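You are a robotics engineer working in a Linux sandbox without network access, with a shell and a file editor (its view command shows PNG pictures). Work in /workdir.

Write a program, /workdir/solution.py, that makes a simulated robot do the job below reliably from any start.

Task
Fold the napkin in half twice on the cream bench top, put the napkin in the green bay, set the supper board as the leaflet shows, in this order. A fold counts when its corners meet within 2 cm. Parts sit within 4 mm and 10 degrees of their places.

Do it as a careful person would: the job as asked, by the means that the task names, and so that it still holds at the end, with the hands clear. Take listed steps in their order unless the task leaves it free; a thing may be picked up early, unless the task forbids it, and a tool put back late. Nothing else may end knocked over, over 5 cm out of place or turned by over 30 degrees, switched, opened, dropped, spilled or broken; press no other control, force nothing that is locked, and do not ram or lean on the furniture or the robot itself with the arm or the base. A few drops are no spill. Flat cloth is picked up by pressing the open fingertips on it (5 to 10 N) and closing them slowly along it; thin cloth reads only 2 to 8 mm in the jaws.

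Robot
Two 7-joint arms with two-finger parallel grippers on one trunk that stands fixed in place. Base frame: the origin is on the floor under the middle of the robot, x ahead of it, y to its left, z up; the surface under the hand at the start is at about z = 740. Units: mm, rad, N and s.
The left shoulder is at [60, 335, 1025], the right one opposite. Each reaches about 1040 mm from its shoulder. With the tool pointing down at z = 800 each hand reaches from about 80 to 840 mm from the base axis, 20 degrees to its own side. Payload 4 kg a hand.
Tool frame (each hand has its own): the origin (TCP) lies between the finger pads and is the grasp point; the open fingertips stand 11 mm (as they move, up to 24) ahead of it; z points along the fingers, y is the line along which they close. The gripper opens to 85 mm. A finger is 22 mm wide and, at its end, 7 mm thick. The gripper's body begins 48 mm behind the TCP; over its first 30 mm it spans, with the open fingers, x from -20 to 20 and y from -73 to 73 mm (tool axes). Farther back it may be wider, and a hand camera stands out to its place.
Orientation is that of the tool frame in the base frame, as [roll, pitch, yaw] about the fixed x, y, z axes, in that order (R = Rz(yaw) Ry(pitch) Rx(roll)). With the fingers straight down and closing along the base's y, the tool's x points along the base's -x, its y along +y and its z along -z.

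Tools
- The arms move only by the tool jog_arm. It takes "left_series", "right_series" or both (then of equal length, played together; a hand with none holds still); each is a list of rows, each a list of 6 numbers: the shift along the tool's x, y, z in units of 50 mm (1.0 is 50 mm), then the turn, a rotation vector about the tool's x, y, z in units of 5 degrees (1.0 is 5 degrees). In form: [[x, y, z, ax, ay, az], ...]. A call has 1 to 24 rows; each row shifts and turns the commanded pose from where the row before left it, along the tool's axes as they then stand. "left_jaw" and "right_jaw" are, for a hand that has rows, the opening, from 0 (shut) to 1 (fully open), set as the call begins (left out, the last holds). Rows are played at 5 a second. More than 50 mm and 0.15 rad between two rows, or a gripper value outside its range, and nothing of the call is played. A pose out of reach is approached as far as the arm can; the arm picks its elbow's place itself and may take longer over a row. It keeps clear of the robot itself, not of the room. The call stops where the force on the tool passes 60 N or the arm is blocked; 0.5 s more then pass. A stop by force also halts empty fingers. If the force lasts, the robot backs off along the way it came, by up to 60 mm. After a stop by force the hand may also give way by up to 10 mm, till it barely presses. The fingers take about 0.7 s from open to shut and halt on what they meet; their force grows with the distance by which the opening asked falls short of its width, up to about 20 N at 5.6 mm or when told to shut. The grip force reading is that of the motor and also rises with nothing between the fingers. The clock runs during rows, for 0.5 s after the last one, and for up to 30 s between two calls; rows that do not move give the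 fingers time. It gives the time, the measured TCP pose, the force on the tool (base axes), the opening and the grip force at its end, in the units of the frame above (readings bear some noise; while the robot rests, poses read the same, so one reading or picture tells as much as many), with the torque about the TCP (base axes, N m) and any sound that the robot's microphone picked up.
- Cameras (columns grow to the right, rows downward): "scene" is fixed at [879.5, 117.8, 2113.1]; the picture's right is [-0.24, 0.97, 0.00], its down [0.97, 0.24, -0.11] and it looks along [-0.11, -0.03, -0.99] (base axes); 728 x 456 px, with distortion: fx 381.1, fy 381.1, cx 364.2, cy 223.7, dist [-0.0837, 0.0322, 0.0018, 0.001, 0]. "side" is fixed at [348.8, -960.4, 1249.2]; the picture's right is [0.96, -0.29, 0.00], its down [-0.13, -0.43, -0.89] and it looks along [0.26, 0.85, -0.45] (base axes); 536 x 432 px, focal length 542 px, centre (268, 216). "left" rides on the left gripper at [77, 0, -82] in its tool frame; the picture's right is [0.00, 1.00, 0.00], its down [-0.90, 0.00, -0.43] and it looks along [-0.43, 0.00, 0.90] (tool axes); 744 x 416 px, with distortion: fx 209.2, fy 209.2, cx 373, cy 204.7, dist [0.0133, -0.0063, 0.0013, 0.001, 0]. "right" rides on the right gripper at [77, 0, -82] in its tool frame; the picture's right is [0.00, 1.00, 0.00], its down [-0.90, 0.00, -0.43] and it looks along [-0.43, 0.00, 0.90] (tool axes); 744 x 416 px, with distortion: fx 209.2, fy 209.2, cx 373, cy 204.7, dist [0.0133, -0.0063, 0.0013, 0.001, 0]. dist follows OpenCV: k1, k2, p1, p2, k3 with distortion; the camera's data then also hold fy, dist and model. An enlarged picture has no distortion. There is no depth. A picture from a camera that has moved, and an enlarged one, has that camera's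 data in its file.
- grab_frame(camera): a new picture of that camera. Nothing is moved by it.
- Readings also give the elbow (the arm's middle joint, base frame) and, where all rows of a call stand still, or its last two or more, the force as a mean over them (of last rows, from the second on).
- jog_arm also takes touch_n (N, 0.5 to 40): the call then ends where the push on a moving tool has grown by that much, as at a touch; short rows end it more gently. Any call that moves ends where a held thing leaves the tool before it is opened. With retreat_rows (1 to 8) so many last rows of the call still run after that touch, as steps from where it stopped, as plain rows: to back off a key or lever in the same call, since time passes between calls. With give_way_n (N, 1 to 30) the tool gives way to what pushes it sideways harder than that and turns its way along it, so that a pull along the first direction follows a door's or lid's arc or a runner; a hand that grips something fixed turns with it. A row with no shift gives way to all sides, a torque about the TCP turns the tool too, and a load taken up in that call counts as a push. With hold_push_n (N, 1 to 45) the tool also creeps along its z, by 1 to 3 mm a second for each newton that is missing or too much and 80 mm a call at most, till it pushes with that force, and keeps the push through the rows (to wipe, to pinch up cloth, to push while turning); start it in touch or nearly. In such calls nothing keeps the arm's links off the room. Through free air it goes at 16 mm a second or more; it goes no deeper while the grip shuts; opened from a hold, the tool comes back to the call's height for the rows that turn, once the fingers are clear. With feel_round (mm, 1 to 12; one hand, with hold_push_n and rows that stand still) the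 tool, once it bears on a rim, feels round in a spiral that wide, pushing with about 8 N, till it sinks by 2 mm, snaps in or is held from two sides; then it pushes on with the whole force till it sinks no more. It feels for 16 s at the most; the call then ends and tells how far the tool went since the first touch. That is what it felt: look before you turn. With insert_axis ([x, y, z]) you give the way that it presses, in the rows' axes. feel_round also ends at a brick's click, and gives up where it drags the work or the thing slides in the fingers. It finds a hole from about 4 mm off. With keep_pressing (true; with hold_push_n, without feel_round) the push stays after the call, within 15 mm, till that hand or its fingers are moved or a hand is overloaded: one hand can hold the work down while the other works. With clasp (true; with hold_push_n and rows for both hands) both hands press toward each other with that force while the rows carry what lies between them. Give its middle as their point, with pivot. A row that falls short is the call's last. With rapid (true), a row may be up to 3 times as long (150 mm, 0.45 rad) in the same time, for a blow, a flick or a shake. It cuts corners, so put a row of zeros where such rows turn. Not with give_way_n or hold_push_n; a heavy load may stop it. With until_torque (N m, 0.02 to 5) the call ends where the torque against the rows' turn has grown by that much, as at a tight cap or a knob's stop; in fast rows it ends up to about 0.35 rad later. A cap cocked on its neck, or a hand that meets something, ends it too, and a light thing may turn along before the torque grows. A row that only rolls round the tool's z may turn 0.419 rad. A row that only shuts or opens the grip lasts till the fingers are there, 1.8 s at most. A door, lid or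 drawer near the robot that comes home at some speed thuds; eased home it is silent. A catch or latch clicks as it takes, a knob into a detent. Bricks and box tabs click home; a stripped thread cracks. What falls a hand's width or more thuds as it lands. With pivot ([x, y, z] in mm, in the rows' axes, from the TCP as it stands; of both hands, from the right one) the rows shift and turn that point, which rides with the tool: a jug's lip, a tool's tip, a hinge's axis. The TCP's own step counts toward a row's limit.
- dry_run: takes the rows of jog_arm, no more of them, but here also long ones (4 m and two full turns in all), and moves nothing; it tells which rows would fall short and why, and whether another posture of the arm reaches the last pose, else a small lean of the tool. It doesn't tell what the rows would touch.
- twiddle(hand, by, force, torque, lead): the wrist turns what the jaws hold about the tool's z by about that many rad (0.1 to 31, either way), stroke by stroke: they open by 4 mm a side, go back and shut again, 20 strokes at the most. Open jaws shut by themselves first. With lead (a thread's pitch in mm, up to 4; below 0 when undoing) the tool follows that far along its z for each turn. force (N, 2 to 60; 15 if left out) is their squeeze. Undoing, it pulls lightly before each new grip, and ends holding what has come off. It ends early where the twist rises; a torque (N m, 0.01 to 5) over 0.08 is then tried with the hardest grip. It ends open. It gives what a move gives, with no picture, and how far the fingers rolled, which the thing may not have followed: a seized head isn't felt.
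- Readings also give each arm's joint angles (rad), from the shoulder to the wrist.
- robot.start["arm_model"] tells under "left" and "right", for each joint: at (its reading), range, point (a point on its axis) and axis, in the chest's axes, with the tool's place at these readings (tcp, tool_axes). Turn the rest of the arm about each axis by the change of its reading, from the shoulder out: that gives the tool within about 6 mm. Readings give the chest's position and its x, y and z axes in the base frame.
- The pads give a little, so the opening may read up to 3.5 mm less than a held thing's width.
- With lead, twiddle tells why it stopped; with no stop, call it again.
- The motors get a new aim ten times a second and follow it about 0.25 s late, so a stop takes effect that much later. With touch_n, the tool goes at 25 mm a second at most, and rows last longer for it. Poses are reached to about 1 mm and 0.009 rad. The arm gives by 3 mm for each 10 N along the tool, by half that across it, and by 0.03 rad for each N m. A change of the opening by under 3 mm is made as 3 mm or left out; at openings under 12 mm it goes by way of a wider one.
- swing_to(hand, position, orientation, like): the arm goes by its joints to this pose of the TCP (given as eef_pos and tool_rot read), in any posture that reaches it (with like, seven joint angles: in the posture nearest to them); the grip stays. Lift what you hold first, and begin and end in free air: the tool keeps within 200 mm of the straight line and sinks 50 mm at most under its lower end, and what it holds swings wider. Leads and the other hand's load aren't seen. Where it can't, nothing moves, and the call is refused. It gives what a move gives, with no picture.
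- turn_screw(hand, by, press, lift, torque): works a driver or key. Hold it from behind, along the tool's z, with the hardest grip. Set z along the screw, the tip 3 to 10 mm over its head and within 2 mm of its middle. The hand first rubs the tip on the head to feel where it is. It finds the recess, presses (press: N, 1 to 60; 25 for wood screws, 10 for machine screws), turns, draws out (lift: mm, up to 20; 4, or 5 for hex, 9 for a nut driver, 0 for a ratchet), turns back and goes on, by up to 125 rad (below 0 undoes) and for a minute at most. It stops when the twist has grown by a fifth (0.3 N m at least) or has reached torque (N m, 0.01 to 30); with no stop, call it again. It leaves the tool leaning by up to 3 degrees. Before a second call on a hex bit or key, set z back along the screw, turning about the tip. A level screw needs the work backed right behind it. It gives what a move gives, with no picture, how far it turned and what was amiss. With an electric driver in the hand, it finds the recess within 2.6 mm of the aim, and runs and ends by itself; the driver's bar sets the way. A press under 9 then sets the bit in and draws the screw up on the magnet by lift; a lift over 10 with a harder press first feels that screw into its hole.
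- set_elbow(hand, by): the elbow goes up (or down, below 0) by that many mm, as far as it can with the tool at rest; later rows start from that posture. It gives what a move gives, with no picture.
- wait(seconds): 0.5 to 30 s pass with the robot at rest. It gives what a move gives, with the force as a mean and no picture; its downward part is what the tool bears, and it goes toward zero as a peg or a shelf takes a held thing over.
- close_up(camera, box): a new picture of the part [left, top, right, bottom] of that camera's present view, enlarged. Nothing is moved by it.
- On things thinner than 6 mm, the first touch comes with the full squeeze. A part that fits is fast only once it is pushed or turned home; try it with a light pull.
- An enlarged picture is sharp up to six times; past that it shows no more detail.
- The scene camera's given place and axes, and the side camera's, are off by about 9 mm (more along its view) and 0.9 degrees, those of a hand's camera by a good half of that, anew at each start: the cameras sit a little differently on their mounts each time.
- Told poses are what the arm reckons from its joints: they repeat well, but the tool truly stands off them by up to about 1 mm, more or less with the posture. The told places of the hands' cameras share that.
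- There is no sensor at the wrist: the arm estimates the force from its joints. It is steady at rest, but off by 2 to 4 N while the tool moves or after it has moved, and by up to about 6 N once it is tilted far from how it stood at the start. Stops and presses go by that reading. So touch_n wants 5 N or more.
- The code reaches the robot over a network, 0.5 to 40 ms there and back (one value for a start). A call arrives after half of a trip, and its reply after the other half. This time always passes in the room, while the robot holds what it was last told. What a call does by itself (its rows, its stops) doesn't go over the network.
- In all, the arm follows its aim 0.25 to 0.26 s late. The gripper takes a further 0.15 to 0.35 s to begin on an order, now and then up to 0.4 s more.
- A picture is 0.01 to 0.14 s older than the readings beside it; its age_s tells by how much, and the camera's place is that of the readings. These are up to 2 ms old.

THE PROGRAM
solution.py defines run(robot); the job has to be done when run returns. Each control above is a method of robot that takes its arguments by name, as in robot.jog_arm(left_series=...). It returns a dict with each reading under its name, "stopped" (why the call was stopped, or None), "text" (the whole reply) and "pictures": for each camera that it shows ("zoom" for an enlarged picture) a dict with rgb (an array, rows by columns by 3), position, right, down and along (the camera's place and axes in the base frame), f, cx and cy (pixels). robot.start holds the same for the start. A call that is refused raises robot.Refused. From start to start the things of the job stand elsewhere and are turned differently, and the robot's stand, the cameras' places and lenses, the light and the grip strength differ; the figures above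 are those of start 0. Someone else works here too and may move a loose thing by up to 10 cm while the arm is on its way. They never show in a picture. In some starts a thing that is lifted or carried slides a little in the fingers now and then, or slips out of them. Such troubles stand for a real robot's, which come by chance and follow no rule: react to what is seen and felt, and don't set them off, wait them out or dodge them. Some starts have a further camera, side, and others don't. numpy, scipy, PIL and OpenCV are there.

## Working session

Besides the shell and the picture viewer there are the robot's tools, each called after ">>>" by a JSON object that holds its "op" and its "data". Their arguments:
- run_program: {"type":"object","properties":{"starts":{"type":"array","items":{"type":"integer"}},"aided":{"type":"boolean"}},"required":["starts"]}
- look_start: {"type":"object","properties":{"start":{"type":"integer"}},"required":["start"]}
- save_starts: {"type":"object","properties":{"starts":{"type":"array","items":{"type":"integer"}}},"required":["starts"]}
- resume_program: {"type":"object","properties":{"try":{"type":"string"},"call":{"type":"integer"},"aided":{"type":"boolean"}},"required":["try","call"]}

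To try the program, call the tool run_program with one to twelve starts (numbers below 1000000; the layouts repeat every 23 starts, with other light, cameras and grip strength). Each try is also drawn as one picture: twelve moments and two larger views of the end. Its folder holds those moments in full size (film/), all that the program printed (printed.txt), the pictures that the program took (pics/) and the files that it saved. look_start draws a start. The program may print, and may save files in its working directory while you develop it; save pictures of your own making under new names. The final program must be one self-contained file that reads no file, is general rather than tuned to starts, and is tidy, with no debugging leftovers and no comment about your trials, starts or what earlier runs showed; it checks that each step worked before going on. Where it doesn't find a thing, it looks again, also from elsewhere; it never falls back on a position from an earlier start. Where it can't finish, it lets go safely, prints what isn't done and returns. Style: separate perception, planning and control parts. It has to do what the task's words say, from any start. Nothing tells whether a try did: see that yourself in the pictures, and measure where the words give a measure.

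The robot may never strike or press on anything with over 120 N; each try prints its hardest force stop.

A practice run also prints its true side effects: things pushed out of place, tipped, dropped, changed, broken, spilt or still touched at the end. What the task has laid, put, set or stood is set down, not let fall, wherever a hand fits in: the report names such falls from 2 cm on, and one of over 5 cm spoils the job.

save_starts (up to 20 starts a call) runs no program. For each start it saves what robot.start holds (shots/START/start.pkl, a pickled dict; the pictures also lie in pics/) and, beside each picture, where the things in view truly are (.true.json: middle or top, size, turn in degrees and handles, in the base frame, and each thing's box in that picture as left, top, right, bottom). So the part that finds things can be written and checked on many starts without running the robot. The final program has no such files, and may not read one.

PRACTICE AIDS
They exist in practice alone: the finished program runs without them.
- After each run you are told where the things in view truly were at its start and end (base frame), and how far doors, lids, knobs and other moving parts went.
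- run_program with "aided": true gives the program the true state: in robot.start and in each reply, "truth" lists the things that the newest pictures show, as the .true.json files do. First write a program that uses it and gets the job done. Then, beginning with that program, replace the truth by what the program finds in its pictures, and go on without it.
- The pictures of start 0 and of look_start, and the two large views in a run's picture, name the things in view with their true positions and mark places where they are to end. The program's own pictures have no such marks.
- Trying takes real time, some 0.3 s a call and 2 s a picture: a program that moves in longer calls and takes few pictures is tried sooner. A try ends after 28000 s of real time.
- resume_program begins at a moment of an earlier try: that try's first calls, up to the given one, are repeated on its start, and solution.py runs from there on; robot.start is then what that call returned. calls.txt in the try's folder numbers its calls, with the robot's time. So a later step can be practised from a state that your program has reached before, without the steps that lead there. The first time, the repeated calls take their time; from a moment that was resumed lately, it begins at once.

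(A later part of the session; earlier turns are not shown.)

```bash
cd /workdir && cat src/1_geometry.py src/2_things.py src/7_control.py
```

```text
"""Folds a napkin twice, lays it in the green bay and sets the supper board.

Parts of this file: geometry, knowledge of the things, perception, planning, control, the job.
Lengths are in mm and angles in rad. Heights named z count from the floor, others from the bench.
"""
from dataclasses import dataclass, replace
from itertools import permutations, product

import cv2
import numpy as np
from scipy.optimize import least_squares
from scipy.spatial.transform import Rotation

# ======================================================================================
# Geometry
# ======================================================================================

TOP = 740.0
UP = np.array([0.0, 0.0, 1.0])
HANDS = ("left", "right")
SIDES = (1, -1)     # the sign of y on each hand's side


class Failure(Exception):
    """A step could not be done."""


class Unseen(Failure):
    """A thing does not show where it was looked for."""


def other(hand):
    return HANDS[1 - HANDS.index(hand)]


def rot(vector):
    return Rotation.from_rotvec(vector).as_matrix()


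def rotvec(matrix):
    return Rotation.from_matrix(matrix).as_rotvec()


def spin(angle):
    return rot(UP * angle)


def norm(vector):
    return float(np.linalg.norm(vector))


def unit(vector):
    return np.asarray(vector, float) / max(norm(vector), 1e-9)


def wrap(angle, period=2 * np.pi):
    return (angle + period / 2) % period - period / 2


def bearing(vector):
    vector = np.asarray(vector, float)
    return np.arctan2(vector[..., 1], vector[..., 0])


def toward(angle):
    return np.stack([np.cos(angle), np.sin(angle), 0.0 * angle], -1)


def flat(vector):
    return np.array([vector[0], vector[1], 0.0])


def above(point, height=0.0):
    """The point at this height over the bench top."""
    return np.array([point[0], point[1], TOP + height])


@dataclass
class Pose:
    """A place and a set of axes (as columns)."""
    p: np.ndarray
    R: np.ndarray

    @staticmethod
    def level(point, yaw, height=0.0):
        return Pose(above(point, height), spin(yaw))

    @property
    def yaw(self):
        return bearing(self.R[:, 0])

    def out(self, local):
        return np.asarray(local, float) @ self.R.T + self.p

    def into(self, points):
        return (np.asarray(points, float) - self.p) @ self.R

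    def __matmul__(self, other):
        return Pose(self.out(other.p), self.R @ other.R)

    def inverse(self):
        return Pose(-self.p @ self.R, self.R.T)

    def moved(self, shift):
        return Pose(self.p + shift, self.R)

    def raised(self, height):
        return self.moved(UP * height)

    def turned(self, angle):
        return Pose(self.p, self.R @ spin(angle))

    def along(self, x, y=0.0, z=0.0):
        return Pose(self.out([x, y, z]), self.R)

    def blend(self, other, share):
        return Pose(self.p + share * (other.p - self.p),
                    self.R @ rot(share * rotvec(self.R.T @ other.R)))


def lathe(profile, count=48):
    """Points on a solid of revolution about z, from its (radius, height) profile."""
    angle = np.linspace(0, 2 * np.pi, count, endpoint=False)
    return np.vstack([np.c_[r * np.cos(angle), r * np.sin(angle), np.full(count, h)]
                      for r, h in profile])


# ======================================================================================
# Knowledge of the things
# ======================================================================================

BENCH_SIZE = (700.0, 1200.0)
BENCH_COLOUR = (0.09, 0.13)

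SIDE = 314.0        # of the napkin
CELL = SIDE / 8     # between its white lines
HEM = 37.0          # from the last of them to its edge
HALF_FOLDED = 150.5     # from a fold to the edges that meet
STRIP = (HALF_FOLDED, 308.0)
SQUARE = (HALF_FOLDED, HALF_FOLDED)
DIAGONAL = SIDE * np.sqrt(2)
SQUARE_DIAGONAL = HALF_FOLDED * np.sqrt(2)
INSET = 33.0        # how far within a corner it is pinched

# The board's x runs from the bay to the seats, its y away from the carrot's slot.
BOARD_HALF = (205.0, 108.0)
DECK = 12.0
RIM = 4.0
BAY_MIDDLE = (-100.0, 0.0, DECK)
BAY_HALF = 96.5
BAY_WALL = 26.0
SEAT_RINGS = ((50, 68, 24.3), (160, 68, 23.3), (105, 35, 16.8), (50, -12, 23.3), (160, -12, 23.3))
SLOT = (105, -78, 60.0, 15.5)
SOCKET_FLOOR = 18.0
SOCKET_TOP = 34.0


@dataclass(frozen=True, eq=False)
class Kind:
    """A sort of loose part. Its frame stands on the surface under it, with z up."""
    name: str
    colour: str
    pieces: tuple               # convex sets of points whose outlines show; the first has the colour
    radius: float
    height: float
    grip_width: float = 0.0
    grip_height: float = 0.0    # how far down the fingertips go
    fill: tuple = (0.7, 1.0)    # least and greatest share of the first piece that has the colour
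    gap: float = 3.0            # how far apart the scraps of that colour lie
    proof: float = 0.45         # the share of its outlines that a picture has to bear out
    period: float = 0.0         # the turn after which it looks the same; 0 if any turn will do
    star: tuple = ()            # radius, height and bearing of a point of its stars


def turned(*profiles):
    return tuple(lathe(profile) for profile in profiles)


def carrot_points():
    """The carrot on its side, pointing along x, about the middle of its length."""
    points = lathe(((7.0, -54.5), (13.0, -47.5), (6.1, 49.0), (2.6, 54.5)))
    return points[:, [2, 0, 1]] @ rot([0, 0.072, 0]).T + [0, 0, 9.3]


CLEMENTINE = Kind("clementine", "orange",
                  turned([(24 * np.cos(t), 19.3 + 21.3 * np.sin(t)) for t in np.linspace(-1.2, 1.3, 21)]),
                  24.5, 40, 49, 11, proof=0.3)
PIE = Kind("mince pie", "filling", turned([(20.6, 22.7)], [(27, 18), (27.3, 19.7), (26.3, 20.4)]),
           27.5, 23, 55, 8, fill=(0.25, 0.8), gap=7, period=2 * np.pi / 5, star=(14.5, 23, np.pi / 2))
CARROT = Kind("carrot", "orange", (carrot_points(),), 13, 26, 21, 4, period=2 * np.pi)
HOLDER = Kind("candle holder", "gold",
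              turned([(22.2, 0.5), (22.2, 4.8), (11.8, 33.8)], [(11.8, 33.8)], [(8.2, 33.8)],
                     [(11.8, 17.7), (11.8, 33.8)]),
              22.5, SOCKET_TOP, 24, 14, fill=(0.5, 1.0), proof=0.25)
CANDLE = Kind("candle", "green", turned([(7.8, 0.3), (7.8, 45.6), (3.2, 51.6)]), 8, 58, 16, 25, proof=0.25)
RING = Kind("candle ring", "red", turned([(15.7, 0), (15.7, 8.8)], [(8.6, 8.8)]),
            16, 9, 32, 1.5, fill=(0.25, 0.88), gap=9, period=np.pi / 3, star=(12.3, 9, 0))
BOTTLE = Kind("milk bottle", "red",
              turned([(15.2, 81.5), (15.2, 90.7), (14.2, 91.7)], [(23.3, 0), (23.3, 55.6)]),
              23.5, 92, 31, 74, fill=(0.88, 1.0))
REST = Kind("candle rest", "brown", turned([(20, 0), (20, 16)], [(8.5, 16)]), 20, 16, fill=(0.6, 1.0))
KINDS = (CLEMENTINE, PIE, CARROT, HOLDER, CANDLE, RING, BOTTLE, REST)


@dataclass(frozen=True, eq=False)
class Step:
    """A part and where it goes, in the board's frame."""
    kind: Kind
    seat: tuple
    sink: float = RIM       # how deep it sinks into its seat
    play: float = 1.5       # how far to try to each side if it meets the rim
    stacked: bool = False   # whether it goes on the part before it
    turn: float = 0.0

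    def pose(self, board):
        return board @ Pose(np.array(self.seat, float), spin(self.turn))


LEAFLET = (Step(CLEMENTINE, (105, 35, DECK)),
           Step(PIE, (50, -12, DECK)),
           Step(PIE, (160, -12, DECK)),
           Step(CARROT, (105, -78, DECK), play=0),
           Step(HOLDER, (160, 68, DECK)),
           Step(CANDLE, (160, 68, DECK + SOCKET_FLOOR), SOCKET_TOP - SOCKET_FLOOR, 0.8, True),
           Step(RING, (160, 68, DECK + SOCKET_TOP), SOCKET_FLOOR + CANDLE.height - SOCKET_TOP, 0.9, True),
           Step(BOTTLE, (50, 68, DECK)))


@dataclass(eq=False)
class Part:
    kind: Kind
    pose: Pose
    support: float = 0.0    # the share of its outlines that the picture bears out


def same_spot(part, second):
    return norm(flat(part.pose.p - second.pose.p)) < 0.8 * (part.kind.radius + second.kind.radius)


def footprint(kind):
    """Points round the underside of a part."""
    return kind.pieces[0][::6] if kind is CARROT else lathe(((kind.radius, 0),), 12)


def closing_steps(kind):
    """The openings by which the fingers close on a part; a pie takes only a slow, light squeeze."""
    return (58.0, 54.5, 51.2, 48.0) if kind is PIE else (kind.grip_width - 10,)


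def squeezed(kind, axis, width):
    """The shape of a part between fingers that close along this axis: a pie gives, the others don't."""
    give = max(0.0, 1 - (width + 1.5) / kind.grip_width) if kind is PIE else 0.0
    return replace(kind, pieces=tuple(piece - give * np.outer(piece @ axis, axis) for piece in kind.pieces))


# ======================================================================================
# Control
# ======================================================================================

STILL = [[0.0] * 6]
TOUCH = 5.0


class Rig:
    """The robot's arms and cameras."""

    def __init__(self, robot):
        self.robot = robot
        self.reading = start = robot.start
        self.arms = {hand: Arm(start["arm_model"][hand], np.array(start["chest position"])) for hand in HANDS}
        self.mounts = {camera: np.zeros(6) for camera in start["pictures"]}
        self.tints = {camera: np.zeros(2) for camera in start["pictures"]}
        self.lenses = {camera: View(picture, np.zeros(6), (0, 0)) for camera, picture in start["pictures"].items()}
        self.cameras = {hand: self.pose(hand).inverse() @ self.lenses[hand].told for hand in HANDS}

    def pose(self, hand):
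        return Pose(np.array(self.reading[hand + "_eef_pos"], float),
                    Rotation.from_euler("xyz", self.reading[hand + "_tool_rot"]).as_matrix())

    def width(self, hand):
        return self.reading[hand + "_width"]

    def holds(self, *hands):
        """Whether there is cloth between the shut fingers of all these hands."""
        return all(self.width(hand) > 0.6 for hand in hands)

    def look(self, camera, points=None):
        """An enlarged view that holds these points, or the whole view."""
        lens = self.lenses[camera]
        size = np.array(lens.rgb.shape[1::-1])
        low, high = np.zeros(2), size
        if points is not None:
            if camera in HANDS:
                lens.told = self.pose(camera) @ self.cameras[camera]
            lens.remount(self.mounts[camera])
            pixels = np.clip(lens.project(np.reshape(points, (-1, 3))), 0, size)
            half = size / 2 * np.clip(np.max(np.ptp(pixels, axis=0) / size), 1 / 6, 1)
            middle = np.clip((pixels.min(0) + pixels.max(0)) / 2, half, size - half)
            low, high = middle - half, middle + half
        return self.enlarge(camera, (*low, *high))

    def enlarge(self, camera, box):
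        reply = self.robot.close_up(camera=camera, box=[int(round(value)) for value in box])
        return View(reply["pictures"]["zoom"], self.mounts[camera], self.tints[camera])

    def play(self, rows, opening=None, **options):
        """Plays the rows of each hand. Returns why they were stopped, or None."""
        for first in range(0, len(next(iter(rows.values()))), 24):
            series = {hand + "_series": rows[hand][first:first + 24] for hand in rows}
            if opening is not None:
                series.update({hand + "_jaw": float(np.clip(opening / OPENING, 0, 1)) for hand in rows})
            self.reading = self.robot.jog_arm(**series, **options)
            if self.reading["stopped"]:
                break
        return self.reading["stopped"]

    def follow(self, ways, step=45.0, turn=0.145, opening=None, **options):
        """Takes the hands through their lists of poses, in step with each other."""
        now = {hand: self.pose(hand) for hand in ways}
        rows = {hand: [] for hand in ways}
        for goals in zip(*ways.values()):
            legs = {hand: (goal.p - now[hand].p, rotvec(now[hand].R.T @ goal.R)) for hand, goal in zip(ways, goals)}
            count = int(np.ceil(max(max(norm(shift) / step, norm(twist) / turn) for shift, twist in legs.values()) - 1e-4))
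            for hand, (shift, twist) in legs.items():
                for index in range(count):
                    axes = now[hand].R @ rot(twist * index / count)
                    rows[hand].append((np.r_[shift @ axes / 50, twist / np.radians(5)] / count).tolist())
            now = dict(zip(ways, goals))
        return self.play({hand: rows[hand] or STILL for hand in rows}, opening, **options)

    def move(self, hand, *poses, **options):
        return self.follow({hand: poses}, **options)

    def way(self, hand, goal, start=None):
        return self.arms[hand].way(start or self.pose(hand), goal, self.reading[hand + "_joint angles"][6])

    def travel(self, hand, goal, clear=140.0, **options):
        """Goes to a pose by way of at least this height over the bench."""
        start, arm = self.pose(hand), self.arms[hand]
        if norm(flat(goal.p - start.p)) < 25 and norm(rotvec(start.R.T @ goal.R)) < 0.2:
            return self.move(hand, goal, **options)
        ends = [pose.raised(max(0.0, TOP + clear - pose.p[2])) for pose in (start, goal)]
        stop = self.move(hand, ends[0], *self.way(hand, ends[1], ends[0]), goal, **options)
        if stop or (arm.reaches(goal) and norm(self.pose(hand).p - goal.p) > 15):
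            self.move(hand, self.pose(hand).raised(30))
            stop = self.move(hand, *self.way(hand, ends[1]), goal)
        return stop

    def settle(self, hand, goal, **options):
        """Goes to a pose nearby and corrects till the tool is there."""
        for _ in range(3):
            self.move(hand, goal, **options)
            if norm(self.pose(hand).p - goal.p) < 0.3:
                break

    def pause(self, hands, rows=1, opening=None, **options):
        return self.play({hand: STILL * rows for hand in hands}, opening, **options)

    def grip(self, hands, opening, **options):
        """Sends the fingers to an opening and waits till they have come to rest."""
        self.pause(hands, 4, opening, **options)
        for _ in range(8):
            before = [self.width(hand) for hand in hands]
            self.pause(hands, 2, **options)
            if np.allclose([self.width(hand) for hand in hands], before, atol=0.35):
                break

    def touch(self, hand, goal, slack, step=3.0):
        """Goes toward a pose till the tool meets something.

        The force reading can feign a touch, so one that comes more than `slack` early must repeat.
        """
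        for _ in range(4):
            before = self.pose(hand).p
            stopped = self.move(hand, goal, step=step, touch_n=TOUCH)
            here = self.pose(hand).p
            if not stopped or norm(here - goal.p) < slack or norm(here - before) < 0.8:
                break

    def downward(self, *hands):
        """Straight down, in the axes of these hands' tools as nearly as may be."""
        return unit(sum(-UP @ self.pose(hand).R for hand in hands)).tolist()

    def swing(self, hand, goal):
        """Goes to a pose in free air by the joints, into the arm's plainest posture. Returns whether that could be done."""
        try:
            self.reading = self.robot.swing_to(hand=hand, position=goal.p.tolist(), like=self.arms[hand].posture(goal),
                                               orientation=Rotation.from_matrix(goal.R).as_euler("xyz").tolist())
        except self.robot.Refused as refusal:
            DBG("   refused", hand, refusal)
        return self.is_at(hand, goal)

    def rest(self, *hands):
        """Takes hands out of the way, and out of any twisted posture."""
        for hand in hands:
            goal = self.arms[hand].rest_pose()
            if norm(self.pose(hand).p - goal.p) > 20:
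                self.travel(hand, goal, clear=250)
                angles = np.array(self.reading[hand + "_joint angles"])
                if np.abs(angles - self.arms[hand].posture(goal)).max() > 1.7:
                    DBG("   twisted", hand, angles.round(2).tolist())
                    self.swing(hand, goal)

    def view_from_above(self, hand, point, distance, half, turn=0.0, lean=0.44):
        """Takes the hand's camera over a point and returns a view of the square round it."""
        pose = self.arms[hand].vantage(self.cameras[hand], point, distance, turn, lean)
        self.travel(hand, pose)
        self.pause([hand])
        return self.look(hand, point + lathe(((half, 0),), 8))

    def view_past_fingers(self, hand, point, distance):
        """Takes the hand's camera over a point and returns the part of its view that the fingers leave free."""
        self.travel(hand, self.arms[hand].vantage(self.cameras[hand], point, distance, lean=0.15, aim=0.3))
        self.pause([hand])
        lens = self.lenses[hand]
        bottom = lens.centre[1] + 0.16 * lens.f
        half = bottom / 2 * lens.rgb.shape[1] / lens.rgb.shape[0]
        return self.enlarge(hand, (lens.centre[0] - half, 0, lens.centre[0] + half, bottom))

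    def hover(self, hand, goal, opening, clear=140.0):
        """Brings a hand to a pose in free air, in another posture of the arm if need be."""
        self.travel(hand, goal, clear, opening=opening)
        if not self.is_at(hand, goal):
            DBG("  short", hand, self.pose(hand).p - goal.p, np.round(self.reading[hand + "_joint angles"], 2).tolist())
            self.swing(hand, goal.raised(60))
            self.move(hand, goal)
        if not self.is_at(hand, goal):
            raise Failure("the napkin is out of reach")

    def is_at(self, hand, goal):
        pose = self.pose(hand)
        return norm(pose.p - goal.p) < 8 and norm(rotvec(pose.R.T @ goal.R)) < 0.15

    def press(self, poses, opening, push):
        """Brings each hand's fingertips down on cloth, to about its pose. Returns the options that keep up the push."""
        for hand, pose in poses.items():
            self.hover(hand, pose.raised(60), opening)
        self.follow({hand: [pose.raised(20)] for hand, pose in poses.items()}, step=20)
        bias = np.mean([self.reading[hand + "_ft_force"][2] for hand in poses])
        for hand, pose in poses.items():
            self.touch(hand, pose.raised(-10), 20)
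        hold = dict(hold_push_n=float(np.clip(push + bias / 2, 2, 35)), insert_axis=self.downward(*poses))
        self.pause(poses, 2 + int(push / 5), **hold)
        DBG("   press", bias, [(self.pose(h).p - p.p, self.reading[h + "_ft_force"], round(np.degrees(np.arccos(min(1, -p.R[2, 2]))))) for h, p in poses.items()])
        return hold

    def stroke(self, ways, opening, push):
        """Presses on cloth at each hand's first pose, slides it along through the others and lifts off."""
        hold = self.press({hand: poses[0] for hand, poses in ways.items()}, opening, push)
        self.follow({hand: [pose.raised(self.pose(hand).p[2] - poses[0].p[2]) for pose in poses[1:]]
                     for hand, poses in ways.items()}, step=12, turn=0.1, **hold)
        self.follow({hand: [self.pose(hand).raised(70)] for hand in ways})

    def pinch(self, poses, opening, push):
        """Closes each hand's fingers along the cloth that they press on. Returns whether they all hold it."""
        hold = self.press(poses, opening, push)
        self.pause(poses, 2, 0, **hold)
        for _ in range(4):
            before = [self.width(hand) for hand in poses]
            self.pause(poses, 2, **hold)
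            if np.allclose([self.width(hand) for hand in poses], before, atol=0.35):
                break
        self.follow({hand: [self.pose(hand).raised(5 + 0.3 * push)] for hand in poses}, step=6)
        DBG("  pinch", [(h, self.width(h), self.reading[h + "_grasp_force"]) for h in poses])
        return self.holds(*poses)

    def unpinch(self, hands, opening, push=3.0):
        """Sets each hand's pleat down and smooths it out as the fingers open."""
        for hand in hands:
            if abs(self.pose(hand).R[2, 1]) < 0.08:
                self.touch(hand, self.pose(hand).raised(-35), 30)
                self.pause([hand], 3, opening, hold_push_n=push, insert_axis=self.downward(hand))
            else:
                self.move(hand, self.pose(hand).raised(-10))
                self.pause([hand], 3, 22)
        self.follow({hand: [self.pose(hand).raised(70)] for hand in hands}, step=20)
```

```bash
cd /workdir && cat src/9_job_cloth.py
```

```text
ROUNDS = 20         # moves that it may take to bring a hem to the front edge
ATTEMPTS = 6        # tries at each fold


class Folder:
    """Folds the napkin twice and lays it in the bay.

    For each fold a hem is slid out over the bench's front edge. Both hands take it by its faces, let
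    the cloth hang, draw it onto the bench over that edge, and bring the hem down on the opposite one.
    """

    def __init__(self, place, world):
        self.place, self.rig, self.room = place, place.rig, Room(world)
        self.middle = self.find()
        self.hands = sorted(HANDS, key=lambda hand: -norm(self.middle - self.rig.arms[hand].shoulder))
        self.hand = self.hands[1]
        self.arm, self.side = self.rig.arms[self.hand], SIDES[HANDS.index(self.hand)]
        self.front = self.locate_front()
        self.last = None

    def find(self):
        """Where the napkin lies, as the scene camera shows it, or else a hand's over either end of the bench."""
        rig, bench = self.rig, self.place.bench
        for end in (None, 330, -330, 0):
            if end is None:
                rig.rest(*HANDS)
                view = rig.look("scene")
            else:
                point = bench.out([-120, end, 0])
                hand = min(HANDS, key=lambda each: norm(point - rig.arms[each].shoulder))
                rig.rest(other(hand))
                view = rig.view_past_fingers(hand, point, 620)
            try:
                return Cloth(view, bench, 620).middle
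            except Unseen:
                continue
        raise Failure("the napkin was not found")

    def locate_front(self):
        """A frame on the bench's front edge, near the napkin."""
        rough = self.place.bench.along(-BENCH_SIZE[0] / 2)
        rough = rough.along(0, rough.into(self.middle)[1])
        for inward, distance in ((60, 340), (110, 450), (160, 560)):
            front = find_front(self.rig.view_past_fingers(self.hand, rough.out([inward, 0, 0]), distance), rough)
            if front is not None:
                DBG("front", FRONT(front), rough.into(front.p))
                return front
        raise Failure("the bench's front edge was not found")

    def view(self, point, height, distance, hand=None):
        """The napkin, as it shows from above a point."""
        hand = hand or self.hand
        self.rig.rest(other(hand))
        view = self.rig.view_past_fingers(hand, point, distance)
        cloth = Cloth(view, Pose.level(point, self.front.yaw, height), 380)
        DBG(SNAPC(view, cloth, self.place.bench))
        return cloth

    def look(self, height=2.0, distances=(620, 620, 680), hand=None):
        """The whole napkin, seen from above."""
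        for distance in distances:
            try:
                cloth = self.view(self.middle, height, distance, hand)
            except Unseen:
                self.middle = self.find()
                cloth = self.view(self.middle, height, distance, hand)
            self.middle = (cloth.outline.min(0) + cloth.outline.max(0)) / 2
            if cloth.whole:
                break
        return cloth

    def sight(self, hem):
        """A close look at a hem that should lie about so."""
        self.middle = hem.frame.out([100, 0, 0])
        hem = self.view(hem.frame.out([70, 0, 0]), hem.height, 260 + hem.half).hem(hem, self.front)
        DBG("  hem", self.front.into(hem.corners())[:, :2].round().tolist(), np.round(hem.flaws), LOCAL(self.front))
        return hem

    # ------------------------------------------------------------ moving it on the bench

    def pull(self, cloth):
        """Pinches a corner of the crumpled napkin and draws it along, so that the napkin opens."""
        rig, hand = self.rig, self.hand
        pull = self.last = plan_opening(self.arm, self.room, cloth, self.last)
        if pull is None:
            return
        DBG("  pull", self.front.into(pull.points[np.linspace(0, len(pull.points) - 1, 4).astype(int)])[:, :2].round().astype(int).tolist())
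        for inward, opening in ((0, 42), (12, 54), (-6, 48)):
            pinch, poses = pull.poses(self.arm, inward)
            if rig.pinch({hand: pinch}, opening, 8):
                rig.move(hand, *poses, step=22, turn=0.12)
                self.middle = pull.points[-1] - 160 * toward(pull.headings[-1])
                break
        rig.unpinch([hand], 38)

    def peel(self, hem):
        """Undoes a fold far enough to lay bare the hem beneath."""
        rig, hand = self.rig, self.hand
        DBG("PEEL", Spy.me.n)
        for opening in (34, 28, 40):
            pinch, poses = plan_peel(self.arm, hem, opening)
            if rig.pinch({hand: pinch}, opening, 5):
                rig.move(hand, *poses, step=18)
                break
        rig.unpinch([hand], 22)

    def slide(self, ways, opening, push):
        """Presses on the cloth with each hand that has a way, and takes it through that way's frames."""
        DBG("  slide", {h: self.front.into([w[0].p, w[-1].p])[:, :2].round().astype(int).tolist() for h, w in ways.items()})
        self.rig.stroke({hand: shove_poses(self.rig.arms[hand], ways[hand], opening) for hand in self.hands if hand in ways},
                        opening, push)

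    def shove(self, *frames, hand=None):
        """Slides the folded napkin as a whole through these frames."""
        self.slide({hand or self.hand: between(*frames)}, 66, 4)
        self.middle = frames[-1].p

    def overhang(self, hem, station):
        """Slides a hem that lies near a station till it hangs over the front edge. Returns it as it then lies, or None."""
        goal, half = station.along(-LIP), hem.half
        for _ in range(4):
            misses = goal.into(hem.corners())
            if np.abs(misses[:, 0]).max() < 6 and abs(misses[:, 1].mean()) < 16:
                return hem
            if hem.whole:
                ways, hem = plan_slide(self.rig.arms, hem, goal)
                self.slide(ways, 10, 6)
            else:
                self.shove(hem.frame.along(85, 0, hem.height), goal.along(85, 0, hem.height))
            hem = self.sight(hem.at(goal))
            if abs(hem.half - half) > 20:
                break
        return None

    def fetch(self):
        """Brings a whole hem over the front edge. Returns it, with the flaws that it showed while it lay flat."""
        station = plan_station(self.rig.arms, self.room, self.front, self.front.p, SIDE / 2)
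        goal = station.along(-LIP)
        for _ in range(ROUNDS):
            cloth = self.look()
            hem = min(cloth.hems(), key=lambda each: distances(each, goal).sum() + 12 * sum(each.flaws), default=None)
            DBG("  hems", hem and (self.front.into(hem.corners())[:, :2].round().tolist(), hem.flaws))
            if hem is None:
                self.pull(cloth)
                continue
            ways, after = plan_slide(self.rig.arms, hem, goal)
            if distances(after, goal).max() > 1:
                self.slide(ways, 10, 6)
                self.middle = after.frame.out([130, 0, 0])
                continue
            hem = cloth.hem(hem, self.front)
            hanging = self.overhang(hem, station)
            if hanging is not None:
                return replace(hanging, flaws=np.maximum(hem.flaws, hanging.flaws))
        raise Failure("no hem of the napkin could be laid bare")

    # ------------------------------------------------------------ holding it by its faces

    def carry(self, clamps, frame, stops, step=22.0):
        ways = {clamp.hand: clamp.poses(frame, stops) for clamp in clamps}
        self.rig.follow(ways, step=step)
        self.rig.pause(ways, 2)
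        DBG("   at", stops[-1], [(round(norm(self.rig.pose(h).p - w[-1].p)), self.rig.width(h)) for h, w in ways.items()])

    def take(self, clamps, frame, hold):
        """Closes the fingers on the cloth that hangs over the front edge. Returns whether they all hold it."""
        rig, hands = self.rig, [clamp.hand for clamp in clamps]
        entries = {clamp.hand: clamp.entry(frame) for clamp in clamps}
        for hand in sorted(hands, key=self.hands.index):
            if not rig.swing(hand, entries[hand][0]):
                rig.hover(hand, entries[hand][0], JAWS, 200)
            DBG("   over", hand, np.round(rig.reading[hand + "_joint angles"], 2).tolist())
        rig.follow(entries, step=20, opening=JAWS)
        if all(rig.is_at(hand, entries[hand][-1]) for hand in hands):
            rig.follow({clamp.hand: [clamp.under(frame, *stop) for stop in SCOOPING] for clamp in clamps}, step=4)
            for stop in CLOSING:
                rig.follow({clamp.hand: [clamp.under(hold, *stop)] for clamp in clamps}, step=5, opening=stop[2])
            rig.grip(hands, 0)
            DBG("   shut", [(rig.width(c.hand), rig.pose(c.hand).p - c.pose(hold, 0, 1).p, rig.reading[c.hand + "_ft_force"]) for c in clamps], TIPV(rig, self.hand if self.hand in hands else hands[0]), LOCAL(self.front))
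            if rig.holds(*hands):
                return True
            rig.follow({clamp.hand: [clamp.under(hold, *CLOSING[2])] for clamp in clamps}, step=5, opening=CLOSING[2][2])
        DBG("   not taken", [rig.pose(h).p - entries[h][-1].p for h in hands])
        rig.follow({hand: poses[-2::-1] for hand, poses in entries.items()}, step=20)
        return False

    def lower_hem(self, expected):
        """The hem that lies beneath the hands, each corner as its own hand's camera shows it."""
        try:
            points, flaws = zip(*(Cloth(self.rig.look(hand), expected.frame.along(30, side * (expected.half - 30), expected.height),
                                        110).corner(expected, side, self.front) for hand, side in zip(HANDS, SIDES)))
        except Unseen:
            return replace(expected, flaws=(SIDE, SIDE))
        return Hem.between(*points, flaws)

    def double(self, hem, allowed):
        """Takes up a hem that hangs over the front edge, and lays it on the opposite one.

        If either is out of true by more than is allowed, it is laid well short of the other, which is
        then left bare to be taken next. Returns the lower hem, and whether the fold was made.
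        """
        rig = self.rig
        frame = self.front.along(0, self.front.into(hem.frame.p)[1])
        clamps = plan_clamps(rig.arms, self.room, frame, hem.half)[1]
        hold = hold_frame(hem, self.front)
        if not self.take(clamps, frame, hold):
            return hem, False
        DBG("TAKEN", Spy.me.n)
        for stops in (HANGING, RAISING, RAISING):
            self.carry(clamps, frame, stops)
            DBG("   hang", SIDEV(rig, frame.out([-20, 0, 150]), 330), LOCAL(self.front))
            self.carry(clamps, frame, LAYING)
            lower = self.lower_hem(Hem(frame.along(22), hem.half))
            DBG("   lower", self.front.into(lower.corners())[:, :2].round().tolist(), np.round(lower.flaws), SIDEV(rig, frame.out([80, 0, 30]), 240), LOCAL(self.front))
            held = rig.holds(*HANDS) and max(*hem.flaws, abs(hem.half - (SIDE if hem.whole else STRIP[0]) / 2)) < allowed
            made = held and max(*lower.flaws, abs(lower.half - hem.half)) < allowed
            if made or not held:
                break
        if made:
            wider = np.clip(lower.half - hem.half, -5, 4)
            clamps = [replace(clamp, y=clamp.y + side * wider) for clamp, side in zip(clamps, SIDES)]
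        target = (lower.frame if made else frame.along(150)) @ hem.frame.inverse() @ hold
        self.carry(clamps, target, LANDING, 12)
        DBG("   down", LOCAL(self.front))
        rig.pause(HANDS, 4, 16)
        self.carry(clamps, target, LEAVING, 14)
        self.middle = frame.out([100, 0, 0])
        return lower, made

    # ------------------------------------------------------------ the folds

    def locate(self, yaw, height, hand=None):
        """Looks at the folded napkin. Returns the look, and the frame of its outline whose x axis is nearest to a direction."""
        cloth = self.look(height, (420, 540) if height < 6 else (340, 480), hand)
        frame = cloth.box()[0]
        return cloth, Pose.level(frame.p, yaw + wrap(frame.yaw - yaw, np.pi / 2), height)

    def fold_once(self):
        """Makes the first fold. Returns the strip's frame, with x from its open edge to its closed one."""
        for attempt in range(ATTEMPTS):
            lower, made = self.double(self.fetch(), 9 + attempt)
            if made:
                cloth, strip = self.locate(self.front.yaw, 5)
                flaws = [cloth.gap(strip.along(-75, side * 154), side, 1) for side in SIDES] + [cloth.askew(*STRIP)]
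                DBG("FOLD1", Spy.me.n, np.round(flaws), LOCAL(self.front))
                if max(flaws) < 13 + attempt:
                    return strip
                self.peel(lower)
        raise Failure("the first fold could not be made to meet")

    def fold_again(self, strip):
        """Makes the second fold. Returns the square's frame, with x from its open corner to its closed one, or None."""
        station = plan_station(self.rig.arms, self.room, self.front, strip.p, STRIP[0] / 2)
        pivot = min(stations(self.room, self.front, strip.p, 172), key=lambda each: norm(each.p - strip.p)).along(178, 0, 5)
        turn = -self.side * np.pi / 2
        self.shove(strip, pivot.along(-15).turned(turn / 3), pivot.turned(turn), station.along(STRIP[1] / 2 - LIP, 0, 5).turned(turn))
        lower = Hem(station.along(-LIP), STRIP[0] / 2)
        DBG("TURNED", Spy.me.n)
        for attempt in range(ATTEMPTS):
            hem = self.sight(lower)
            hem = self.overhang(hem, station) if abs(hem.half - STRIP[0] / 2) < 12 else None
            if hem is None:
                return None
            lower, made = self.double(hem, 13 + attempt)
            if made:
                cloth, square = self.locate(self.front.yaw, 8)
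                flaws = cloth.gap(square.along(-75, self.side * 75), self.side, 2), cloth.askew(*SQUARE)
                DBG("FOLD2", Spy.me.n, np.round(flaws), LOCAL(self.front))
                if max(flaws) < 15 + attempt:
                    return square.turned(-self.side * np.pi / 4)
                self.peel(lower)
        return None

    def fold(self):
        for _ in range(3):
            square = self.fold_again(self.fold_once())
            if square is not None:
                return square
        raise Failure("the second fold could not be made to meet")

    # ------------------------------------------------------------ to the bay

    def diamond(self, yaw, height=8.0, hand=None):
        """The folded napkin's frame, with x along the diagonal that is nearest to a direction."""
        return self.locate(yaw + np.pi / 4, height, hand)[1].turned(-np.pi / 4)

    def deliver(self, square):
        """Takes the folded napkin by its open corner, so that its corners stay together, and lays it in the bay."""
        rig = self.rig
        plan = plan_delivery(rig.arms, self.room, self.front, square.p)
        hand, goal = plan.clamp.hand, plan.station.along(SQUARE_DIAGONAL / 2 - APEX, 0, 8)
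        self.shove(square, goal.along(45), goal)
        for _ in range(ATTEMPTS):
            square = self.diamond(goal.yaw)
            x, y, _ = goal.into(square.p)
            DBG("  diamond", Spy.me.n, round(x), round(y), round(np.degrees(wrap(square.yaw - goal.yaw))), LOCAL(self.front))
            if abs(x) > 7 or abs(y) > 20 or abs(wrap(square.yaw - goal.yaw)) > 0.12:
                self.shove(square, goal)
                continue
            station = plan.station.along(0, plan.station.into(square.out([APEX - SQUARE_DIAGONAL / 2, 0, 0]))[1])
            rig.rest(other(hand))
            if self.take([plan.clamp], station, station.along(-3)):
                break
        else:
            raise Failure("the folded napkin could not be taken up")
        plan.bed = plan.bed.along(-x - 3).turned(goal.yaw - square.yaw)
        way = plan.way(station)
        rig.move(hand, *way[:-len(BEDDING) + 1], step=25, turn=0.1)
        rig.pause([hand], 3)
        DBG("   over bay", rig.width(hand), round(norm(rig.pose(hand).p - way[-len(BEDDING)].p)), SIDEV(rig, plan.bed.out([120, 0, 120]), 300), LOCAL(plan.bed))
        self.carry([plan.clamp], plan.bed, BEDDING, 14)
        DBG("   bedded", SIDEV(rig, plan.bed.out([70, 0, 20]), 220), LOCAL(plan.bed))
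        rig.pause([hand], 4, 20)
        self.carry([plan.clamp], plan.bed, QUITTING, 12)
        self.settle_in_bay(hand)

    def settle_in_bay(self, hand):
        """Makes sure that the napkin lies flat within the bay's walls."""
        board = self.place.board
        bay = Pose.level(board.out(BAY_MIDDLE), board.yaw, DECK + 8)
        for _ in range(4):
            self.middle = bay.p
            cloth, square = self.locate(bay.yaw, DECK + 8, hand)
            beyond = np.abs(bay.into(cloth.outline)[:, :2]).max() - BAY_HALF
            DBG("  in bay", Spy.me.n, bay.into(square.p)[:2], round(np.degrees(wrap(square.yaw - bay.yaw))), round(beyond), round(cloth.askew(*SQUARE)), LOCAL(bay))
            if cloth.askew(*SQUARE) > 25 or norm(flat(square.p - bay.p)) > 60:
                break
            if beyond < -2:
                return
            self.shove(square, bay, hand=hand)
        raise Failure("the napkin does not lie folded in the bay")
```

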